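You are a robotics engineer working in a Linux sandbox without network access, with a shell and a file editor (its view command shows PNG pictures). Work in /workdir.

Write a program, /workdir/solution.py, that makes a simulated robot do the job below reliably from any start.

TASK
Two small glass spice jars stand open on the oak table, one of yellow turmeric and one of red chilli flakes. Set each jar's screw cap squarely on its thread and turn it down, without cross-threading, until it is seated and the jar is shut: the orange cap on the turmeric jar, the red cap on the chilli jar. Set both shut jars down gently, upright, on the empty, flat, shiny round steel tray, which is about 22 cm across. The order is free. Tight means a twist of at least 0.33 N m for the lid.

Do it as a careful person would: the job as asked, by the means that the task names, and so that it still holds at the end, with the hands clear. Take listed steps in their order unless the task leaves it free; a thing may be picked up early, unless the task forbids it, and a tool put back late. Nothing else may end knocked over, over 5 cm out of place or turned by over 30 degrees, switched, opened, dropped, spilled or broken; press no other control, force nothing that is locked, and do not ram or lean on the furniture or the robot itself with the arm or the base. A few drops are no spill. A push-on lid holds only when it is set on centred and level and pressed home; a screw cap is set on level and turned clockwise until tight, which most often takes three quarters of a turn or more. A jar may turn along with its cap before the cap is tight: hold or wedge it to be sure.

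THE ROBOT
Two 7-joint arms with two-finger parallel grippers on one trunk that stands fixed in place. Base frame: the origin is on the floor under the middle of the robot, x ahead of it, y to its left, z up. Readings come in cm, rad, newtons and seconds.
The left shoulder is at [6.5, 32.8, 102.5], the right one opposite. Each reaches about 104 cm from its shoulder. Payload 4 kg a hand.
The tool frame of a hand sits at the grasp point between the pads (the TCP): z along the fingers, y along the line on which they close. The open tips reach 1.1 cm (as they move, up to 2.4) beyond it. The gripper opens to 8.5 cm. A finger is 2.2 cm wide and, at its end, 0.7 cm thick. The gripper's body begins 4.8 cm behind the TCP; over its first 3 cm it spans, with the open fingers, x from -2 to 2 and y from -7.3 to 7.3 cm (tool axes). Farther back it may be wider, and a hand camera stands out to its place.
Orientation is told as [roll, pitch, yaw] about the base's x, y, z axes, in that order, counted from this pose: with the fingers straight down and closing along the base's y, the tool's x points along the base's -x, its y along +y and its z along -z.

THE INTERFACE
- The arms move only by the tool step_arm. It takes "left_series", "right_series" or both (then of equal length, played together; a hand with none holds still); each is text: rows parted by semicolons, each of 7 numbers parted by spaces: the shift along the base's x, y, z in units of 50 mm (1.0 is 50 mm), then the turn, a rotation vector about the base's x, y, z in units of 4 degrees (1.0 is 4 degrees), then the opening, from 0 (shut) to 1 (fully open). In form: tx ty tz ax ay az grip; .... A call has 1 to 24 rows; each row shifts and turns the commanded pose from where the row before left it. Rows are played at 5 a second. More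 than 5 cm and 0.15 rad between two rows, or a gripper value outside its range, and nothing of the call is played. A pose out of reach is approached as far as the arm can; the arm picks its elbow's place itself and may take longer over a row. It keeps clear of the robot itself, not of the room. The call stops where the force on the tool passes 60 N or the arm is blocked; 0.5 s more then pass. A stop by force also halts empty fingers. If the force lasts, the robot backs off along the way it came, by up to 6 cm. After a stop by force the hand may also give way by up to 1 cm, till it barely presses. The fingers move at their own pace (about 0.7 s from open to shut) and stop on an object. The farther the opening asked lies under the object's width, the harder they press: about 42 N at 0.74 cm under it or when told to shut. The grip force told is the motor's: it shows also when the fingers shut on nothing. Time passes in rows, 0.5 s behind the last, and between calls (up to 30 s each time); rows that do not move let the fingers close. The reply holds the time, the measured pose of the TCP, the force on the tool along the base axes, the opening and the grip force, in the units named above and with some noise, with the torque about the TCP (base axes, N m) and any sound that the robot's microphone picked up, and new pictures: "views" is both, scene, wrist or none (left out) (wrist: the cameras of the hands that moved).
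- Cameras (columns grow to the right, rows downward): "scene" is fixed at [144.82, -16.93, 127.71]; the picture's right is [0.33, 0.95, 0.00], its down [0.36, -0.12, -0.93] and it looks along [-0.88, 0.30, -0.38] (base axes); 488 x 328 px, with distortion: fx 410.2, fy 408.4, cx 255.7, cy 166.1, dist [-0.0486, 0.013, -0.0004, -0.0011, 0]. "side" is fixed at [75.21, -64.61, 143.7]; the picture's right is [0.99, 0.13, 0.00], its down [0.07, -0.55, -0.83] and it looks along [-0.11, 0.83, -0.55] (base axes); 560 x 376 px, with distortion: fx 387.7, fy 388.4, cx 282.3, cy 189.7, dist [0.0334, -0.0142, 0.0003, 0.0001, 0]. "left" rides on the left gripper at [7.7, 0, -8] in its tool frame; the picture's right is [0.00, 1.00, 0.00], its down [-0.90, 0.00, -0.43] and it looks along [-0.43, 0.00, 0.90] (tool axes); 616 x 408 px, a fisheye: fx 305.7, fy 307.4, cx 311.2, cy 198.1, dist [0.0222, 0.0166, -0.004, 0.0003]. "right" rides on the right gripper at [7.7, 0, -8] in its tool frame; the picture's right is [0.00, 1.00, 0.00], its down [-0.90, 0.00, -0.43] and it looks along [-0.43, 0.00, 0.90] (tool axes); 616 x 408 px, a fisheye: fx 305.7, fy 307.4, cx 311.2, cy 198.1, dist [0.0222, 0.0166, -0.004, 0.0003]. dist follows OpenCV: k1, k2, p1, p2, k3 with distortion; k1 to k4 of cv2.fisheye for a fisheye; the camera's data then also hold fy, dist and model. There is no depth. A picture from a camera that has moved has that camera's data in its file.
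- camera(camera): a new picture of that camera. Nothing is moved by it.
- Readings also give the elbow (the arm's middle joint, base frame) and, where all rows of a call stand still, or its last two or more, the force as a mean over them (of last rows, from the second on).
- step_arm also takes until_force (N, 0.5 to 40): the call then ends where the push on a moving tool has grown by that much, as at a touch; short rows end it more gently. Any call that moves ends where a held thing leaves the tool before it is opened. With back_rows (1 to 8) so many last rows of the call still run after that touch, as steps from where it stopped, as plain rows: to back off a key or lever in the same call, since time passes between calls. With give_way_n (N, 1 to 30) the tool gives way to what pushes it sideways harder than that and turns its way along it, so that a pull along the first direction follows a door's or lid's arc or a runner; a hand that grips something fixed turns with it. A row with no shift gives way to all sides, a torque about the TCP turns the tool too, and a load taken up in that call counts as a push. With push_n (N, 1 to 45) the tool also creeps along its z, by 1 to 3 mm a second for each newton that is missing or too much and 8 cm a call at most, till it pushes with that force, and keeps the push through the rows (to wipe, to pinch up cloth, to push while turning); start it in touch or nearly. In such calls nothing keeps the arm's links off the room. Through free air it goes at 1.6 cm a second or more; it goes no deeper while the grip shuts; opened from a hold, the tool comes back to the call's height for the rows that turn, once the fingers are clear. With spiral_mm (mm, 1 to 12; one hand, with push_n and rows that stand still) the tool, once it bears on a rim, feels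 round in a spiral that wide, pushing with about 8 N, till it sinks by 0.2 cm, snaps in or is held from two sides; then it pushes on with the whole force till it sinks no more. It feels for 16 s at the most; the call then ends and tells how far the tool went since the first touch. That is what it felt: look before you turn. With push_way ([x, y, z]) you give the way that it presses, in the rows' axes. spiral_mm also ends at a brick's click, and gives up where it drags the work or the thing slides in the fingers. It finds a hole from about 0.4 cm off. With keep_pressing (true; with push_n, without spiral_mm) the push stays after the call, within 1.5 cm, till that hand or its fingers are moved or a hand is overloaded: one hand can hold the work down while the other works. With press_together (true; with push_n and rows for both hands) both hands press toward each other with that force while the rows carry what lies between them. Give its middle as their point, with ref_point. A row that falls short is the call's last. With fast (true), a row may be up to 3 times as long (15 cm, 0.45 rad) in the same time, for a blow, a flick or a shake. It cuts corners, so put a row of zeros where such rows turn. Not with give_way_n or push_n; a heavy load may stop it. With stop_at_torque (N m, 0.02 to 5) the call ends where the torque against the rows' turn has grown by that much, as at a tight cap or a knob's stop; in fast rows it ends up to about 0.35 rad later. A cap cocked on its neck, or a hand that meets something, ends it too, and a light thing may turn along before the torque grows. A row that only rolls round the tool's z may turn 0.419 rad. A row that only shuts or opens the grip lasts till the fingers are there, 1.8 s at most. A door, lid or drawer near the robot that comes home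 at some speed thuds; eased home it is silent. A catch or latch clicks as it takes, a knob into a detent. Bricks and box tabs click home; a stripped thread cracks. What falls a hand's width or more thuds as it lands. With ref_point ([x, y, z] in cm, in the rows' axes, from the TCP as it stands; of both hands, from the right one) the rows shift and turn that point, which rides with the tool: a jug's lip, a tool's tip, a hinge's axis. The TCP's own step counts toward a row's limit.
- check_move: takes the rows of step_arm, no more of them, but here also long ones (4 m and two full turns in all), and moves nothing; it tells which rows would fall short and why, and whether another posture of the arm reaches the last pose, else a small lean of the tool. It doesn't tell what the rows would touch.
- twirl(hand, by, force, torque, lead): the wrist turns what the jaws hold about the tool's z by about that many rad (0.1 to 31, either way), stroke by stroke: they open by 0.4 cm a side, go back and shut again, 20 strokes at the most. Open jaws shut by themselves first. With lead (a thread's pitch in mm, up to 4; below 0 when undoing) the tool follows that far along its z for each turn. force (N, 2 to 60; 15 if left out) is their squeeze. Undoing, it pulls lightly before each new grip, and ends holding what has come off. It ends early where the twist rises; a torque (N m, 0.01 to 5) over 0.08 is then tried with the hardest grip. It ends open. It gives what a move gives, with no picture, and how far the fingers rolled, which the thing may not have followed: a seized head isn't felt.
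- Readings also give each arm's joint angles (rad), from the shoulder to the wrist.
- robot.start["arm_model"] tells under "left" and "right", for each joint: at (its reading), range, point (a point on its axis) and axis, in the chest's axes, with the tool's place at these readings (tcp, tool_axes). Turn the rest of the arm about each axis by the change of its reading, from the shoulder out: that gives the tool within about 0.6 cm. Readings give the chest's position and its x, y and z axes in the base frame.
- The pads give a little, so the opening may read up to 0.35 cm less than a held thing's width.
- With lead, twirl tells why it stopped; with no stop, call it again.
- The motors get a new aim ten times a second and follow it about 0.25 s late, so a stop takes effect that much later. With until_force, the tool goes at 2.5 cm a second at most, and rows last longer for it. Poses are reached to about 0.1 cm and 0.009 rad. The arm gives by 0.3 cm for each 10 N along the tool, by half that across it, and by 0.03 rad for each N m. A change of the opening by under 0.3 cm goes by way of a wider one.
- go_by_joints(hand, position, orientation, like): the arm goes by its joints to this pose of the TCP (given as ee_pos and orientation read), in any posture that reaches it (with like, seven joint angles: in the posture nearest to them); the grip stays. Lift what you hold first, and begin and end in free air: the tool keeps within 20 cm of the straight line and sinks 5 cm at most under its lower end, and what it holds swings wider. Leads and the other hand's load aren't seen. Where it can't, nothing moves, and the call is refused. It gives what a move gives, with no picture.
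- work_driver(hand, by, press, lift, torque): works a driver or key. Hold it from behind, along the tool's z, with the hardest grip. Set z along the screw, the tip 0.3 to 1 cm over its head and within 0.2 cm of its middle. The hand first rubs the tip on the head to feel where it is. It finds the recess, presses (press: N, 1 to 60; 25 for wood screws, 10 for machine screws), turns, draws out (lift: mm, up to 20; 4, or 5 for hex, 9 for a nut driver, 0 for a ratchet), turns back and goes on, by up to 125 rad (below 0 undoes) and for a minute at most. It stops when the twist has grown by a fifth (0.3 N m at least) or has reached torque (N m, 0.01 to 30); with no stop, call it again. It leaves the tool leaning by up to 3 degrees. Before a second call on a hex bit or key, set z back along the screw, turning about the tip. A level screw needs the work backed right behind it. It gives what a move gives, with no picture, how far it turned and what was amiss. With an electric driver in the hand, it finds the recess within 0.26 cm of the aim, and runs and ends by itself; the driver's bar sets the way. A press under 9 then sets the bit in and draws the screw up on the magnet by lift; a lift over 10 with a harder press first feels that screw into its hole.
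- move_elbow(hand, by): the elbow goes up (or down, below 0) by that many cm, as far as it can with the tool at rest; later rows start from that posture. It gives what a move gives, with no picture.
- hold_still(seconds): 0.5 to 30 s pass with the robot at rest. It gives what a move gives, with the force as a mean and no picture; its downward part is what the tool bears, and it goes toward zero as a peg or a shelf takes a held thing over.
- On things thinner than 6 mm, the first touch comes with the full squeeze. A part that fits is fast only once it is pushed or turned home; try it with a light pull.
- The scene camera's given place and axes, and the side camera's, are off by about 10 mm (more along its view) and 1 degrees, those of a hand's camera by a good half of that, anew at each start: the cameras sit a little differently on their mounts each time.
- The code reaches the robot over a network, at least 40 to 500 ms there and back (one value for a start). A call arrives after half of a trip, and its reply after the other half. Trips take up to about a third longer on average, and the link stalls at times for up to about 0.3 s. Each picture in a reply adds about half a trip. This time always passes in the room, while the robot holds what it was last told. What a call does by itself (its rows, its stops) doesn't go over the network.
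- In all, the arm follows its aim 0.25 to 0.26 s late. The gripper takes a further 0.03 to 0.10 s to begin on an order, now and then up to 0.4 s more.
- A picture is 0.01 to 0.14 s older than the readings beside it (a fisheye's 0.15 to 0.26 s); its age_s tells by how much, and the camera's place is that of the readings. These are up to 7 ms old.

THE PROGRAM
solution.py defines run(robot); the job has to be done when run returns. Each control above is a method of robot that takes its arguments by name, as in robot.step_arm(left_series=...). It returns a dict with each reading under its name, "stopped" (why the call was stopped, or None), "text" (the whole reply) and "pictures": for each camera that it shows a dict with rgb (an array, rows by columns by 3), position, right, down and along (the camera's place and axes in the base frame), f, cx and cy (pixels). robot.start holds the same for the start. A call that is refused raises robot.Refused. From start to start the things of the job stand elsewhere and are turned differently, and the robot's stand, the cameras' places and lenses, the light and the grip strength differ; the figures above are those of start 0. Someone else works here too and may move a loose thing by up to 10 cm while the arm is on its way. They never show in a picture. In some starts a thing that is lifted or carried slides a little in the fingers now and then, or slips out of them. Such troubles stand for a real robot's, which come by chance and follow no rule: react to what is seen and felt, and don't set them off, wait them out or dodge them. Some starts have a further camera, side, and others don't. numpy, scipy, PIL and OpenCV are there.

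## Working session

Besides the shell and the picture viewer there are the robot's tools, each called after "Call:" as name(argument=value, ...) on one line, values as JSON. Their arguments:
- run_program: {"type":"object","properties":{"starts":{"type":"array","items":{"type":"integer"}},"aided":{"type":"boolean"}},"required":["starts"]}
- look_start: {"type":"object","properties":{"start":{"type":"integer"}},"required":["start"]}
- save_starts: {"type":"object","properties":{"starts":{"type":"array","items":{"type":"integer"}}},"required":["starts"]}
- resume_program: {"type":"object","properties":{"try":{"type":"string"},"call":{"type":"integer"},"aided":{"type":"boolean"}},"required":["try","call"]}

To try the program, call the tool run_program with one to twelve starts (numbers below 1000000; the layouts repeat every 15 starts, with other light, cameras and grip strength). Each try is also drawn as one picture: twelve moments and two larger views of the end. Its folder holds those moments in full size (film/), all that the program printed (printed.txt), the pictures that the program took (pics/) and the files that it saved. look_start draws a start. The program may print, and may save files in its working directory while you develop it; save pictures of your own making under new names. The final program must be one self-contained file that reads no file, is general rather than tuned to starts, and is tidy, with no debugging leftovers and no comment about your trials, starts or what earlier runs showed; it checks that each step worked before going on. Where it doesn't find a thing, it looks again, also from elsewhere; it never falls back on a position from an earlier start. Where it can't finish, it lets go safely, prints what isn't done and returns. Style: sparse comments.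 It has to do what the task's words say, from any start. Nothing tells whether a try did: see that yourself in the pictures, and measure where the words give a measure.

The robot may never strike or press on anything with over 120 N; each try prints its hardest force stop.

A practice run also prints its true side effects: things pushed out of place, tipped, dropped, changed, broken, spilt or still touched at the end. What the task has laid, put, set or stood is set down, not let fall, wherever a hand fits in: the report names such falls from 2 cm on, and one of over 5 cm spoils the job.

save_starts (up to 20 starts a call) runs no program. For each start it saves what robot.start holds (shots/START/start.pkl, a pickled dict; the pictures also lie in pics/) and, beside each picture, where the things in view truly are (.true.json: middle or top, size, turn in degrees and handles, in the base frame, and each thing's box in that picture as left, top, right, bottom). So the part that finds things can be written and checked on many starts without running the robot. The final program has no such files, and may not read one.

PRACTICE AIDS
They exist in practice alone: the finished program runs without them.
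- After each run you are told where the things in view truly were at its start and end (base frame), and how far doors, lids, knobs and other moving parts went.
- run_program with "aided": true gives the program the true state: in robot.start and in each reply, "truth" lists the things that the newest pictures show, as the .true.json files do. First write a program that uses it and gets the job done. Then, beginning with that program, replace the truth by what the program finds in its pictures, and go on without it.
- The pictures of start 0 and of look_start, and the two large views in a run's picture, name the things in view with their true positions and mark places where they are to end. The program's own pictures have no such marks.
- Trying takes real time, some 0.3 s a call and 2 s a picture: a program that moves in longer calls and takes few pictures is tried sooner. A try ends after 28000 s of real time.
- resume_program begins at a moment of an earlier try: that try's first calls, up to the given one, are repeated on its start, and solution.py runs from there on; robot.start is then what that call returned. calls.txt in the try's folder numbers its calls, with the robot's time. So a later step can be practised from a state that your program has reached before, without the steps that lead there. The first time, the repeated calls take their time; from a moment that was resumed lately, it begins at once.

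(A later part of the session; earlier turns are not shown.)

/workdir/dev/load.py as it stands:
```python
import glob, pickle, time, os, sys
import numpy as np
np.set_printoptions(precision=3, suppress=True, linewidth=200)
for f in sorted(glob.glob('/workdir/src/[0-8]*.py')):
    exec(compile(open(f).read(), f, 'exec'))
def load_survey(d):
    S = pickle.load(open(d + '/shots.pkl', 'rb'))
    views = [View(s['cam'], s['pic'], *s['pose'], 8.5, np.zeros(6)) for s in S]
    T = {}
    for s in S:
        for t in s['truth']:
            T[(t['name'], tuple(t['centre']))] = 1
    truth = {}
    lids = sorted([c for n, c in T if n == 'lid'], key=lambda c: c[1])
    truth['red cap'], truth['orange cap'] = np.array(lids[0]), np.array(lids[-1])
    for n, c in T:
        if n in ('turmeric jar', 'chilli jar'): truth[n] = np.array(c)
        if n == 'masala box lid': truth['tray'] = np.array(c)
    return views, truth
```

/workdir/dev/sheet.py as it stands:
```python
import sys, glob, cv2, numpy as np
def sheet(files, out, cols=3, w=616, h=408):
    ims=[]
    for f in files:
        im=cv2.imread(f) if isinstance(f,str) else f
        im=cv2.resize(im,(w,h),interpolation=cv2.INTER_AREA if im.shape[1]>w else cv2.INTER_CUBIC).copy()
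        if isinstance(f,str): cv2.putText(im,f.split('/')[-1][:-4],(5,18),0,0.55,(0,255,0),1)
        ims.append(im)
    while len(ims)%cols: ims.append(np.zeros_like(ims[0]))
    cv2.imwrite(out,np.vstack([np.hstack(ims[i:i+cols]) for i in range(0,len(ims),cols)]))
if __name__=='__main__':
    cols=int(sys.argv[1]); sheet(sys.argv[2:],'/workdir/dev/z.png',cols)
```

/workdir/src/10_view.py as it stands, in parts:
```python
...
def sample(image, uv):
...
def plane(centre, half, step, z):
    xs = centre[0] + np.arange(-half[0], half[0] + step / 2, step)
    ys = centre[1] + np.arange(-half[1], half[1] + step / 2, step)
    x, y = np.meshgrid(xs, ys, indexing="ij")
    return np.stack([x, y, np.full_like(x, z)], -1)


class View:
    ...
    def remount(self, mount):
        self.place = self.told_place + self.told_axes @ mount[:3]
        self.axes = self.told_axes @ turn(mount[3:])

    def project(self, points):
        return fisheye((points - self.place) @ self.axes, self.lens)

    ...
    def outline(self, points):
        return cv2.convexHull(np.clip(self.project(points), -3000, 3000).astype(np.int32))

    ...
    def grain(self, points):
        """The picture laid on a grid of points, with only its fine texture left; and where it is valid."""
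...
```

View /workdir/dev/z.png

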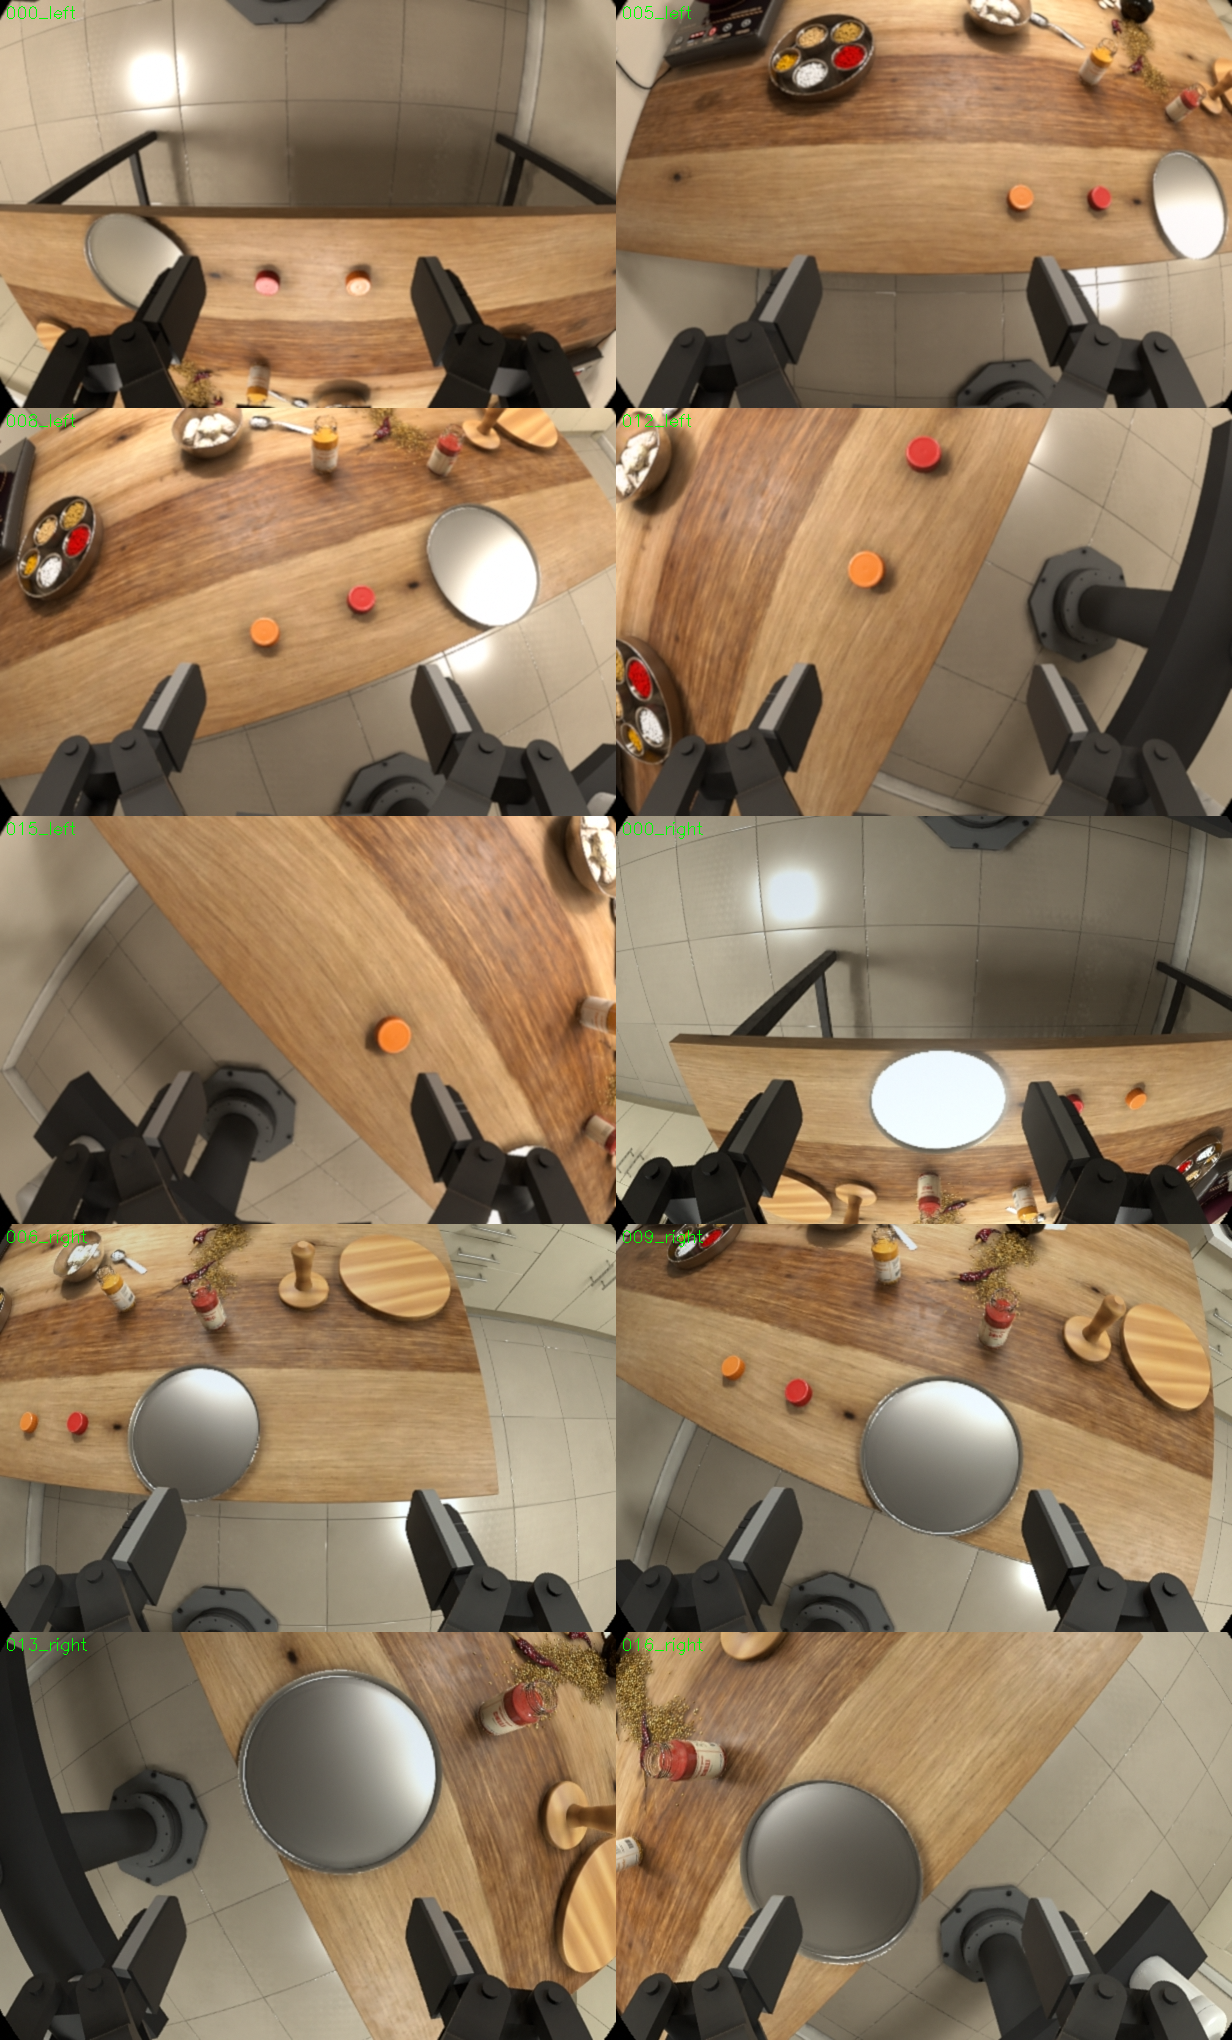

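```bash
cd /workdir && cat > dev/t4.py <<'EOF'
exec(open('/workdir/dev/load.py').read())
cal=pickle.load(open('dev/cal011.pkl','rb'))
def ramp(x, low, high):
    return np.clip((x - low) / (high - low), 0, 1)
rows=[]
for s in (0,2,6,10,13,7):
    d=f'runs/011_start{s}'
    views, truth = load_survey(d)
    for v in views: v.remount(cal[d][0][v.hand])
    z=cal[d][1]
    g=plane([78,5],(34,64),0.2,z)
    flat=[v.grain(g) for v in views]
    best=np.zeros(g.shape[:2],np.float32)
    B=lambda a: cv2.GaussianBlur(a,(0,0),5)
    for (a,va),(b,vb) in itertools.combinations(flat,2):
        m=(va&vb).astype(np.float32)
        n=B(a*b*m)/np.sqrt(B(a*a*m)*B(b*b*m)+1e-6)*(B(m)>0.9)
        best=np.maximum(best,n)
    gain={}
    for h in ('left','right'):
        px=np.concatenate([sample(v.rgb,v.project(g))[ok&(best>0.75)] for v,(_,ok) in zip(views,flat) if v.hand==h])
        gain[h]=np.array([160,120,80])/np.median(px,0)
    print(s,gain)
    acc=[]
    for v in views:
        uv=v.project(g); im=sample((v.rgb*gain[v.hand]).astype(np.float32),uv); im[sample(v.clear,uv)<.99]=np.nan; acc.append(im)
    im=np.nan_to_num(np.nanmedian(acc,0))
    r,gg,b=np.moveaxis(im,-1,0)
    hue=np.degrees(np.arctan2(1.732*(gg-b),2*r-gg-b)); sat=(im.max(-1)-im.min(-1))/(im.max(-1)+8)
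    wood=ramp(sat,.25,.33)*ramp(sat,.72,.64)*ramp(hue,14,20)*ramp(hue,44,38)
    f=lambda a: cv2.cvtColor((np.clip(a,0,1)*255).astype(np.uint8),cv2.COLOR_GRAY2BGR)
    rows.append(np.hstack([x[::-1,::-1] for x in (np.clip(im[:,:,::-1],0,255).astype(np.uint8),f((best-0.4)/0.5),f(wood))]))
cv2.imwrite('dev/z.png',np.vstack(rows))
EOF
python3 dev/t4.py 2>&1 | grep -v Warn; python3 - <<'EOF'
import json,glob
for s in range(15):
    T={}
    for f in glob.glob(f'/workdir/shots/{s}/pics/*.true.json'):
        for t in json.load(open(f))['things']: T[(t['name'],tuple(t['centre'][:2]))]=1
    print(s,sorted(T))
EOF
```

```text
0 {'left': array([0.825, 0.87 , 0.833]), 'right': array([1.06 , 1.017, 0.964])}
2 {'left': array([0.894, 0.851, 0.755]), 'right': array([1.067, 1.017, 0.941])}
6 {'left': array([1.231, 1.29 , 1.311]), 'right': array([1.088, 1.111, 1.127])}
10 {'left': array([0.884, 0.882, 0.842]), 'right': array([1.013, 0.96 , 0.889])}
13 {'left': array([0.87 , 0.889, 0.851]), 'right': array([1.053, 1.043, 1.   ])}
7 {'left': array([1.168, 1.212, 1.194]), 'right': array([1.081, 1.121, 1.111])}
0 [('chilli jar', (89.9, 18.3)), ('lid', (68.0, 6.0)), ('lid', (68.0, 20.0)), ('masala box lid', (79.1, -9.8)), ('turmeric jar', (69.3, 40.6))]
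1 [('chilli jar', (94.2, 1.0)), ('masala box lid', (71.9, -17.6)), ('turmeric jar', (72.6, 30.6))]
2 [('chilli jar', (87.5, 1.2)), ('masala box lid', (66.5, -11.0)), ('turmeric jar', (78.9, 47.2))]
3 [('chilli jar', (81.3, 2.9)), ('lid', (63.0, 6.0)), ('lid', (63.0, 20.0)), ('masala box lid', (62.2, -15.4)), ('turmeric jar', (79.6, 25.7))]
4 [('chilli jar', (76.8, 12.9)), ('lid', (63.0, 6.0)), ('lid', (63.0, 20.0)), ('masala box lid', (65.1, -19.0)), ('turmeric jar', (59.6, 34.0))]
5 [('chilli jar', (74.0, 11.2)), ('masala box lid', (69.8, -7.5)), ('turmeric jar', (75.7, 42.3))]
6 [('chilli jar', (74.5, 15.2)), ('lid', (63.0, 11.0)), ('lid', (63.0, 25.0)), ('masala box lid', (63.7, -12.8)), ('turmeric jar', (58.8, 31.6))]
7 [('chilli jar', (77.9, 23.4)), ('lid', (68.0, 1.0)), ('lid', (68.0, 15.0)), ('masala box lid', (66.3, -31.3)), ('turmeric jar', (62.0, 23.9))]
8 [('chilli jar', (66.8, 4.1)), ('lid', (73.0, 11.0)), ('lid', (73.0, 25.0)), ('masala box lid', (78.9, -16.6)), ('turmeric jar', (63.8, 27.9))]
9 [('chilli jar', (80.6, 13.6)), ('lid', (68.0, 11.0)), ('lid', (68.0, 25.0)), ('masala box lid', (68.9, -24.3)), ('turmeric jar', (79.7, 40.3))]
10 [('chilli jar', (86.8, -18.0)), ('lid', (68.0, 6.0)), ('lid', (68.0, 20.0)), ('masala box lid', (67.1, -16.7)), ('turmeric jar', (93.2, 2.2))]
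11 [('chilli jar', (67.3, 24.1)), ('lid', (63.0, 1.0)), ('lid', (63.0, 15.0)), ('masala box lid', (74.8, -18.9)), ('turmeric jar', (79.1, 26.4))]
12 [('chilli jar', (85.8, 12.6)), ('masala box lid', (68.5, -32.5)), ('turmeric jar', (72.9, -7.9))]
13 [('chilli jar', (87.7, 7.6)), ('masala box lid', (77.4, -10.4)), ('turmeric jar', (87.0, 27.4))]
14 [('chilli jar', (80.0, 22.9)), ('lid', (68.0, 1.0)), ('masala box lid', (69.9, -32.2)), ('turmeric jar', (86.7, 14.2))]
```

View /workdir/dev/z.png

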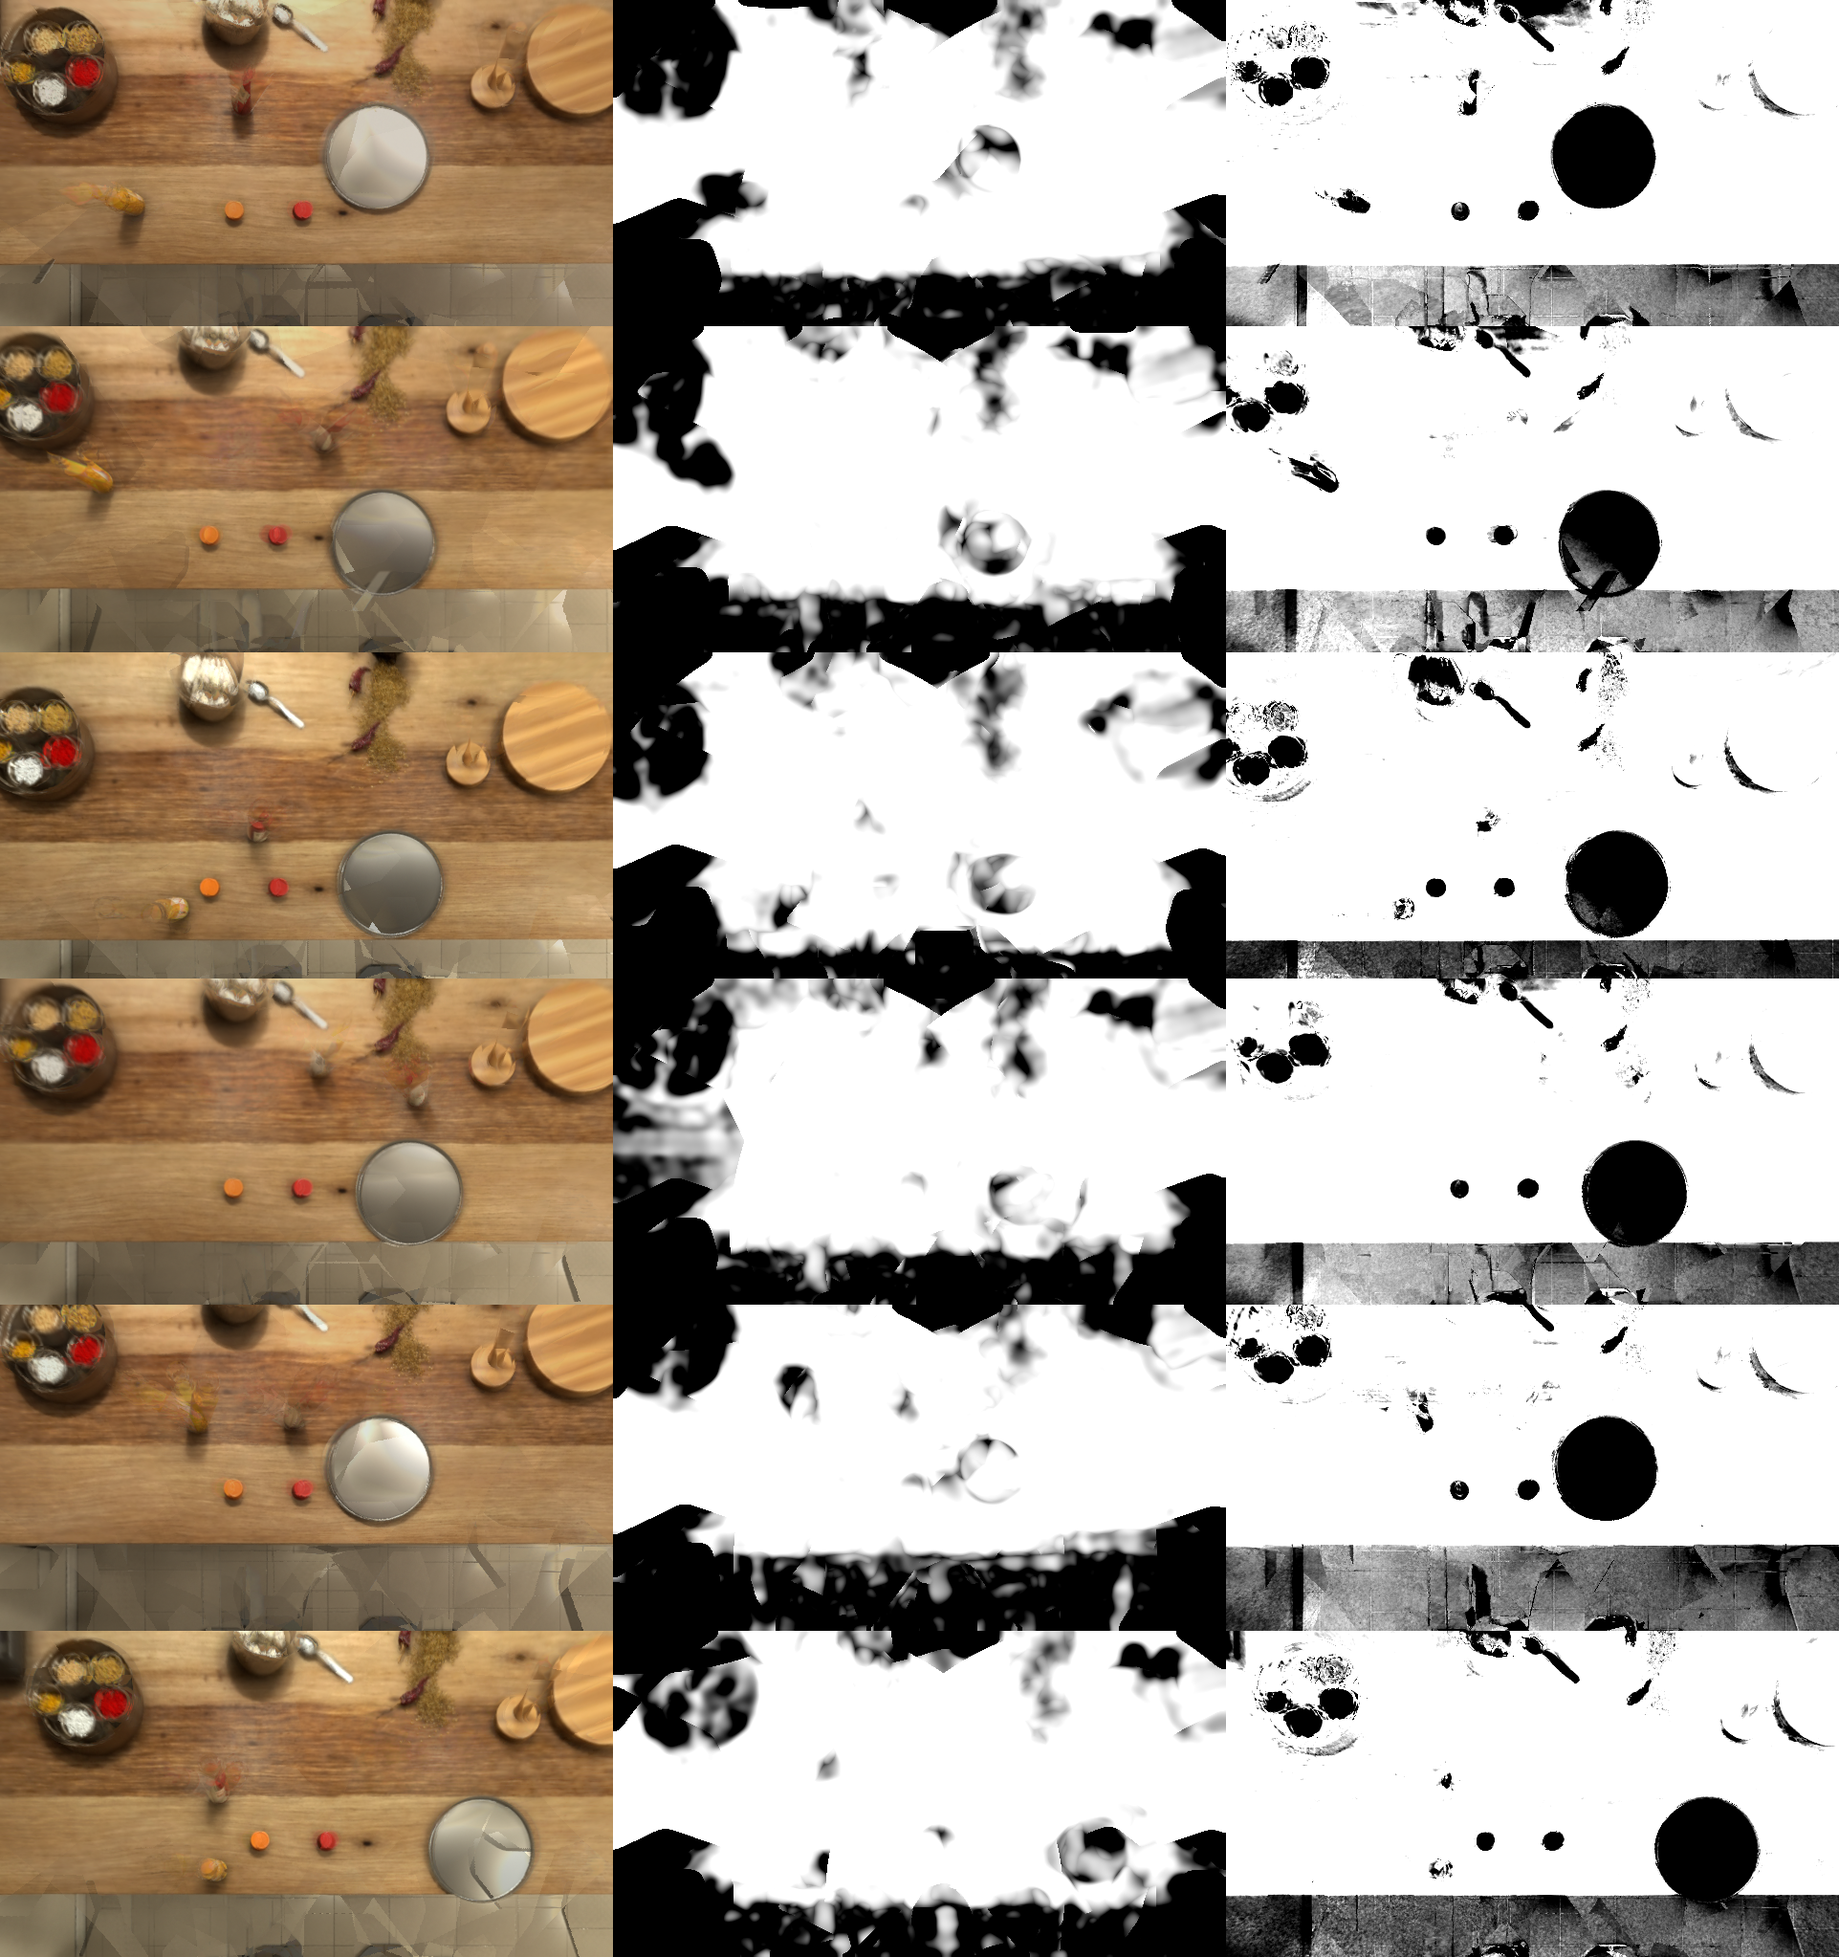

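```bash
cd /workdir && ls runs/006_start4/pics | grep png | tr '\n' ' '; python3 dev/sheet.py 3 $(ls runs/006_start4/pics/*.png | grep -v 000_ | grep -v side | grep -v scene | head -9)
```

```text
000_left.png 000_right.png 000_scene.png 000_side.png 001_side.png 002_side.png 005_left.png 008_left.png 010_left.png 013_left.png 016_left.png 027_side.png 029_right.png 030_left.png 032_right.png 033_left.png 
```

View /workdir/dev/z.png

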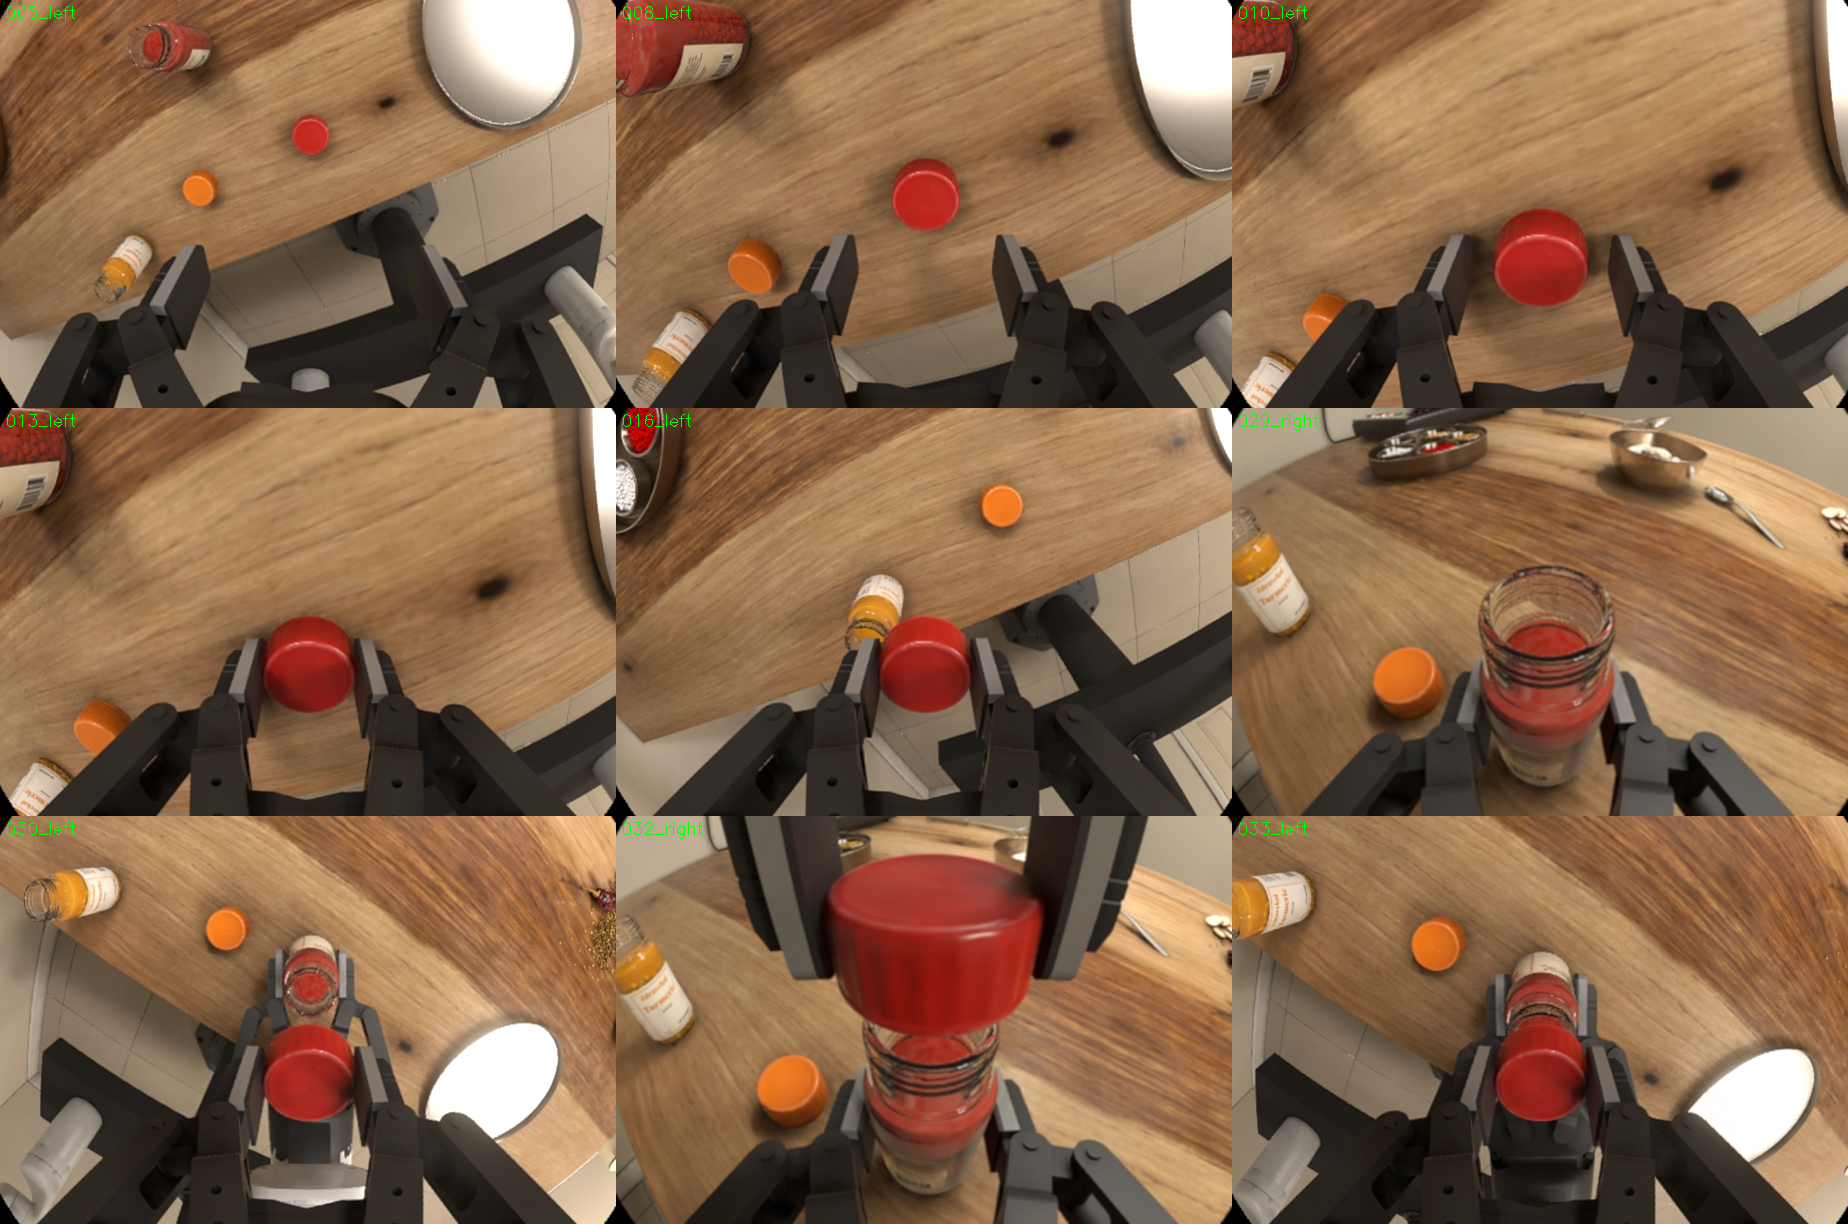

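```bash
cd /workdir && cat > src/20_find.py <<'EOF'


# ---------------------------------------------------------------- finding things

class Thing:
    """An upright cylinder; `band` is the stretch of its height that shows its tint."""

    def __init__(self, name, tint, radius, height, band):
        self.name, self.tint, self.radius, self.height, self.band = name, tint, radius, height, band
        self.foot = None


def ramp(x, low, high):
    return np.clip((x - low) / (high - low), 0, 1)


def tints(rgb):
    """How much each pixel looks like each material, in a picture balanced on the table's wood."""
    r, g, b = np.moveaxis(cv2.GaussianBlur(rgb, (0, 0), 0.6), -1, 0)
    total = r + g + b + 20
    redness = (r - 2 * g + b) / total
    richness = (0.5 * r - b) / (0.5 * total + 190)
    warmth = (r - b) / (r + 8)
    red = ramp(redness, 0.08, 0.24)
    rich = ramp(richness, 0.06, 0.15) * ramp(redness, 0.3, 0.18)
    return {"red": red,
            "orange": rich * ramp(redness, -0.1, -0.04),
            "yellow": rich * ramp(redness, 0.05, -0.01),
            "steel": ramp(warmth, 0.42, 0.28),
            "wood": ramp(warmth, 0.33, 0.41) * (1 - red) * (1 - rich)}


def spread(image, valid, inner, outer, step):
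    """Mean of the valid cells in a ring round each cell, and the share of the ring that is valid."""
    n = int(outer / step) + 1
    r = step * np.hypot(*np.mgrid[-n:n + 1, -n:n + 1])
    ring = ((r >= inner) & (r <= outer)).astype(np.float32)
    total, share = (cv2.filter2D(a, -1, ring / ring.sum(), borderType=cv2.BORDER_CONSTANT)
                    for a in (image * valid, valid))
    return total / np.maximum(share, 1e-3), share


def behind(view, things):
    """The view's clear part, less what these things cover."""
    clear = view.clear.copy()
    angles = np.linspace(0, 2 * np.pi, 12, endpoint=False)
    for thing in things:
        ring = (thing.radius + 0.4) * np.column_stack([np.cos(angles), np.sin(angles), 0 * angles])
        points = thing.foot + np.vstack([ring, ring + thing.height * UP])
        if np.all(np.abs(view.project(points)) < 1500):
            cv2.fillConvexPoly(clear, view.outline(points), 0)
    return clear


def likely_places(views, thing, centre, half, others=(), count=5):
    """Feet at which a patch of the thing's tint and size lines up in all views."""
    step = 0.35
    grid = plane(centre, half, step, centre[2] + np.mean(thing.band))
    total, weight = np.zeros(grid.shape[:2]), np.full(grid.shape[:2], 0.4)
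    for view in views:
        uv = view.project(grid)
        tint, valid = sample(view.tints[thing.tint], uv), sample(behind(view, others), uv)
        core, seen = spread(tint, valid, 0, 0.85 * thing.radius, step)
        around, _ = spread(tint, valid, thing.radius + 0.7, thing.radius + 2.0, step)
        seen = ramp(seen, 0.3, 0.8) * (norm(grid - view.place, axis=-1) < 85)
        total += seen * (core - around)
        weight += seen
    score, places = total / weight, []
    for _ in range(count):
        best = np.unravel_index(score.argmax(), score.shape)
        if score[best] < max(0.15, 0.5 * (total / weight).max()):
            break
        places.append(np.append(grid[best][:2], centre[2]))
        score[norm(grid - grid[best], axis=-1) < 1.5 * thing.radius] = 0
    return places


def silhouette(eye, radius, low, high, grow):
    """Points on the outline of a cylinder, grown by `grow`, as seen from `eye`; in its own axes."""
    reach = np.hypot(eye[0], eye[1])
    graze = np.arccos(min(radius / max(reach, 1e-6), 1))
    edge = np.linspace(0, 2 * np.pi, 48, endpoint=False) - np.pi
    angles = np.concatenate([edge, np.repeat([-graze, graze], 5)])
    near = np.abs(edge) < graze
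    heights = np.concatenate([np.where(near, low, high), np.tile(np.linspace(low, high, 7)[1:-1], 2)])
    if graze == 0:
        heights[48:] = high
    angles = angles + np.arctan2(eye[1], eye[0])
    points = np.column_stack([radius * np.cos(angles), radius * np.sin(angles), heights])
    along = np.column_stack([-np.sin(angles), np.cos(angles), 0 * angles])
    along[48:] = UP if graze else along[48:]
    outward = np.cross(along, points - eye)
    outward *= np.sign(np.sum(outward * (points - [0, 0, (low + high) / 2]), 1))[:, None]
    outward /= np.maximum(norm(outward, axis=1), 1e-9)[:, None]
    return points + np.multiply.outer(grow, outward), np.append(near, np.zeros(10, bool))


def contrast(views, masks, thing, foot, axes, gap):
    """How well the thing's tint ends at its outline, from 0 to 1; and in how many views' worth it shows."""
    total = weight = 0.0
    for view, mask in zip(views, masks):
        eye = (view.place - foot) @ axes
        depth = np.array([-1.0, -0.6, -0.25, 0.25, 0.6, 1.0]) * max(gap, norm(eye) / 200)
        points, lower = silhouette(eye, thing.radius, *thing.band, depth)
        uv = view.project(foot + points @ axes.T)
        tint, valid = sample(view.tints[thing.tint], uv), sample(mask, uv).min(0)
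        if thing.band[0] > 1:
            valid = valid * ~lower
        total += np.mean(valid * (tint[:3].mean(0) - tint[3:].mean(0)))
        weight += valid.mean()
    return total / (weight + 0.1), weight


def trace(views, thing, foot, others=(), slack=1.0):
    """The foot near the given one at which the thing's outline fits best, and how well it fits."""
    masks = [behind(view, others) for view in views]
    shift = np.zeros(2)
    for gap in (slack, 0.45, 0.2):
        fit = minimize(lambda s: -contrast(views, masks, thing, foot + [*s, 0], np.eye(3), gap)[0], shift,
                       method="Nelder-Mead",
                       options={"initial_simplex": shift + gap * np.array([[-.4, -.3], [.6, -.2], [-.1, .6]]),
                                "xatol": 0.01, "fatol": 1e-3})
        shift = fit.x
    foot = foot + [*shift, 0]
    return foot, contrast(views, masks, thing, foot, np.eye(3), 0.6)[0]
EOF
cat > dev/t5.py <<'EOF'
exec(open('/workdir/dev/load.py').read())
cal=pickle.load(open('dev/cal011.pkl','rb'))
def prep(s):
    d=f'runs/011_start{s}'
    views, truth = load_survey(d)
    for v in views: v.remount(cal[d][0][v.hand])
    z=cal[d][1]
    g=plane([78,5],(24,54),0.5,z)
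    for h in ('left','right'):
        px=np.concatenate([sample(v.rgb,v.project(g))[sample(v.clear,v.project(g))>.99] for v in views if v.hand==h]).astype(float)
        px=px[(px[:,0]-px[:,2])/(px[:,0]+8)>0.33]
        gain=np.array([160,120,80])/np.median(px,0)
        for v in views:
            if v.hand==h: v.bal=(v.rgb*gain).astype(np.float32); v.tints=tints(v.bal)
    return views,truth,z
things=[Thing('turmeric jar','yellow',2.0,10,(5.2,7.5)),Thing('chilli jar','red',2.0,10,(5.2,7.5)),Thing('orange cap','orange',1.9,1.8,(0.1,1.7)),Thing('red cap','red',1.9,1.8,(.1,1.7)),Thing('tray','steel',10.9,1.2,(0.3,1.1))]
if __name__=='__main__':
  for s in (0,1,2,3,5,6,7,8,10,11,13,14):
    views,truth,z=prep(s)
    for t in things:
        t0=time.time()
        out=[]
        for p in likely_places(views,t,np.array([80,5,z]),(34,64)):
            f,q=trace(views,t,p)
            out.append((q,f))
        out.sort(key=lambda a:-a[0])
        print(s,t.name.ljust(13),' | '.join('%.2f %s'%(q,np.round(f[:2]-truth[t.name][:2],2)) for q,f in out),'%.1fs'%(time.time()-t0))
EOF
python3 dev/t5.py
```

```text
0 turmeric jar  0.45 [-0.36 -0.34] | 0.19 [20.19 17.24] 0.4s
0 chilli jar    0.47 [-0.27  0.1 ] | 0.30 [ 0.4  26.41] | 0.22 [-23.88 -10.1 ] 0.5s
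0 orange cap    0.47 [-0.13  0.02] | 0.23 [ 1.22 20.85] 0.3s
0 red cap       0.90 [-0.17  0.01] | 0.35 [28.16 44.49] | 0.35 [28.17 44.49] | 0.32 [21.86 12.5 ] | 0.24 [ 43.38 -15.67] 0.8s
0 tray          0.62 [-0.13  0.09] | 0.17 [36.54 13.58] | 0.16 [-32.68  -7.11] | 0.16 [-32.87 -30.78] | 0.15 [-33.15  22.51] 0.9s
1 turmeric jar  0.45 [-0.17 -0.28] | 0.17 [17.58 23.21] 0.4s
1 chilli jar    0.43 [-0.51 -0.46] | 0.35 [18.53 64.54] | 0.29 [-4.   38.84] | 0.18 [-27.54   3.07] 0.6s
1 orange cap    0.80 [0.14 0.08] 0.2s
1 red cap       0.89 [ 0.15 -0.01] | 0.32 [28.86 43.63] 0.3s
1 tray          0.70 [0.12 0.  ] | 0.21 [45.01 29.01] | 0.20 [-25.37  55.14] | 0.04 [-21.53  31.93] 0.7s
2 turmeric jar  0.41 [-0.05 -0.44] | 0.41 [-0.04 -0.43] | 0.24 [11.01 15.04] 0.5s
2 chilli jar    0.39 [0.06 0.02] | 0.28 [ 3.2 48. ] 0.4s
2 orange cap    0.63 [0.13 0.05] 0.2s
2 red cap       0.90 [0.13 0.05] | 0.38 [27.68 44.5 ] 0.3s
2 tray          0.60 [0.11 0.05] | 0.21 [-20.1  -25.97] | 0.15 [50.25 30.91] | 0.04 [-17.04  41.65] | 0.04 [-16.69  25.95] 0.9s
3 turmeric jar  0.47 [-0.3  -0.03] | 0.21 [ 5.97 32.36] 0.4s
3 chilli jar    0.39 [-0.04  0.07] | 0.29 [ 4.85 41.91] 0.3s
3 orange cap    0.82 [-0.05  0.1 ] 0.2s
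3 red cap       0.89 [0.01 0.03] | 0.39 [28.41 44.01] | 0.19 [ 43.51 -15.68] 0.5s
3 tray          0.62 [0.04 0.07] | 0.19 [-20.78  57.21] | 0.04 [-16.36  31.38] 0.6s
5 turmeric jar  0.37 [-0.51 -0.6 ] | 0.25 [13.96 19.66] 0.3s
5 chilli jar    0.36 [-0.54  0.11] | 0.28 [16.23 37.6 ] | 0.23 [-7.97  0.94] 0.4s
5 orange cap    0.60 [-0.14 -0.15] 0.2s
5 red cap       0.89 [-0.12 -0.13] | 0.38 [27.26 44.24] 0.3s
5 tray          0.75 [-0.11 -0.01] | 0.11 [-21.7   46.38] | 0.05 [-20.73  22.58] 0.6s
6 turmeric jar  0.39 [ 0.04 -0.55] | 0.24 [26.4  30.57] 0.3s
6 chilli jar    0.41 [-0.59  0.09] | 0.27 [11.45 35.92] 0.3s
6 orange cap    0.83 [-0.18 -0.01] 0.2s
6 red cap       0.92 [-0.12  0.01] | 0.35 [26.77 44.14] | 0.35 [26.75 44.13] | 0.21 [ 42.39 -17.76] 0.6s
6 tray          0.73 [-0.09  0.09] | 0.18 [-22.5   30.55] 0.5s
7 turmeric jar  0.34 [-0.3  -0.76] | 0.21 [27.73 26.89] 0.4s
7 chilli jar    0.47 [-0.51 -0.28] | 0.30 [12.49 16.57] | 0.19 [-11.48 -19.65] | 0.18 [-11.39 -25.62] 0.6s
7 orange cap    0.76 [-0.03 -0.18] 0.2s
7 red cap       0.91 [-0.04 -0.12] | 0.33 [27.35 43.72] 0.3s
7 tray          0.60 [-0.03 -0.03] | 0.19 [-20.13  54.61] | 0.16 [-20.1  -17.28] | 0.16 [-20.11  20.38] | 0.10 [-18.03  70.42] 0.9s
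8 turmeric jar  0.37 [ 0.12 -0.58] | 0.29 [30.56 34.23] 0.3s
8 chilli jar    0.34 [28.22 44.96] | 0.30 [0.11 0.06] | 0.20 [3.68 8.05] 0.5s
8 orange cap    0.63 [0.12 0.01] 0.2s
8 red cap       0.88 [0.11 0.03] | 0.42 [28.1  44.49] 0.3s
8 tray          0.69 [ 0.15 -0.04] 0.3s
10 turmeric jar  0.28 [-0.82 -0.37] | 0.17 [-3.13 55.9 ] 0.3s
10 chilli jar    0.38 [-0.18  0.01] | 0.25 [ 4.21 62.82] 0.3s
10 orange cap    0.57 [0.05 0.14] 0.2s
10 red cap       0.89 [0.02 0.12] | 0.38 [27.64 44.54] | 0.38 [27.65 44.54] 0.4s
10 tray          0.60 [0.04 0.12] | 0.22 [49.73 32.66] | 0.18 [-20.72 -20.25] | 0.16 [-20.91  30.84] | 0.11 [-18.85  56.04] 0.9s
11 turmeric jar  0.41 [-0.28 -0.18] | 0.22 [ 6.38 26.83] 0.3s
11 chilli jar    0.38 [-0.08 -0.7 ] | 0.31 [18.8  15.88] | 0.19 [ -4.74 -26.21] | 0.18 [ -4.89 -20.25] 0.6s
11 orange cap    0.79 [ 0.09 -0.05] 0.2s
11 red cap       0.91 [ 0.1  -0.08] | 0.32 [27.35 43.77] | 0.19 [ 42.09 -18.39] 0.4s
11 tray          0.74 [ 0.07 -0.13] | 0.05 [-29.4   36.51] 0.4s
13 turmeric jar  0.47 [-0.11  0.1 ] | 0.25 [ 7.58 30.61] 0.3s
13 chilli jar    0.42 [0.16 0.16] | 0.38 [ 7.77 39.11] 0.3s
13 orange cap    0.55 [0.14 0.2 ] 0.2s
13 red cap       0.88 [0.1  0.16] | 0.39 [27.92 44.44] 0.3s
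13 tray          0.69 [0.12 0.14] 0.3s
14 turmeric jar  0.35 [-0.82  0.95] | 0.21 [ 3.59 39.52] 0.3s
14 chilli jar    0.53 [-0.14  0.19] | 0.28 [10.9  17.69] | 0.20 [-13.44 -18.85] 0.5s
14 orange cap    0.60 [0.12 0.15] 0.2s
14 red cap       0.92 [0.1  0.13] | 0.29 [27.94 45.71] | 0.18 [ 42.8  -15.69] 0.5s
14 tray          0.75 [ 0.05 -0.06] | 0.17 [-23.71  73.25] | 0.16 [-23.57  17.94] | 0.14 [-23.67  43.09] 0.8s
```

```bash
cd /workdir && cat > dev/t6.py <<'EOF'
__name__='x'
exec(open('/workdir/dev/t5.py').read())
rows=[]
for s in (0,6,8,10,14):
    views,truth,z=prep(s)
    row=[]
    for t in things[:2]:
        f=np.append(truth[t.name][:2],85.0)
        c=[(norm(v.place-f),v) for v in views if sample(v.clear,v.project(f+np.array([[0,0,0],[0,0,10.]]))).min()>.9]
        c.sort(key=lambda a:-np.hypot(*(a[1].place-f)[:2])/a[0]**2)
        for _,v in (c*3)[:3]:
            d=f-v.place; d[2]=0; d/=norm(d); side=np.cross(d,UP)
            a,b=np.meshgrid(np.arange(-3.5,3.5,0.05),np.arange(14,-3,-0.05))
            P=f+a[...,None]*side+b[...,None]*UP
            uv=v.project(P)
            im=np.clip(sample(v.bal,uv),0,255).astype(np.uint8)[:,:,::-1].copy()
            tt=cv2.cvtColor((sample(v.tints[t.tint],uv)*255).astype(np.uint8),cv2.COLOR_GRAY2BGR)
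            pts,_=silhouette(v.place-f,t.radius,*t.band,np.array([0.]))
            r=pts[0]+f-v.place; k=((f-v.place)@d)/(r@d); q=v.place+r*k[:,None]-f
            for x,y in zip(q@side,q[:,2]):
                for I in (im,tt): cv2.circle(I,(int((x+3.5)/.05),int((14-y)/.05)),1,(0,255,0),-1)
            row+= [im,tt]
    rows.append(np.hstack(row))
cv2.imwrite('dev/z.png',np.vstack(rows))
EOF
python3 dev/t6.py
```

```text
(no output)
```

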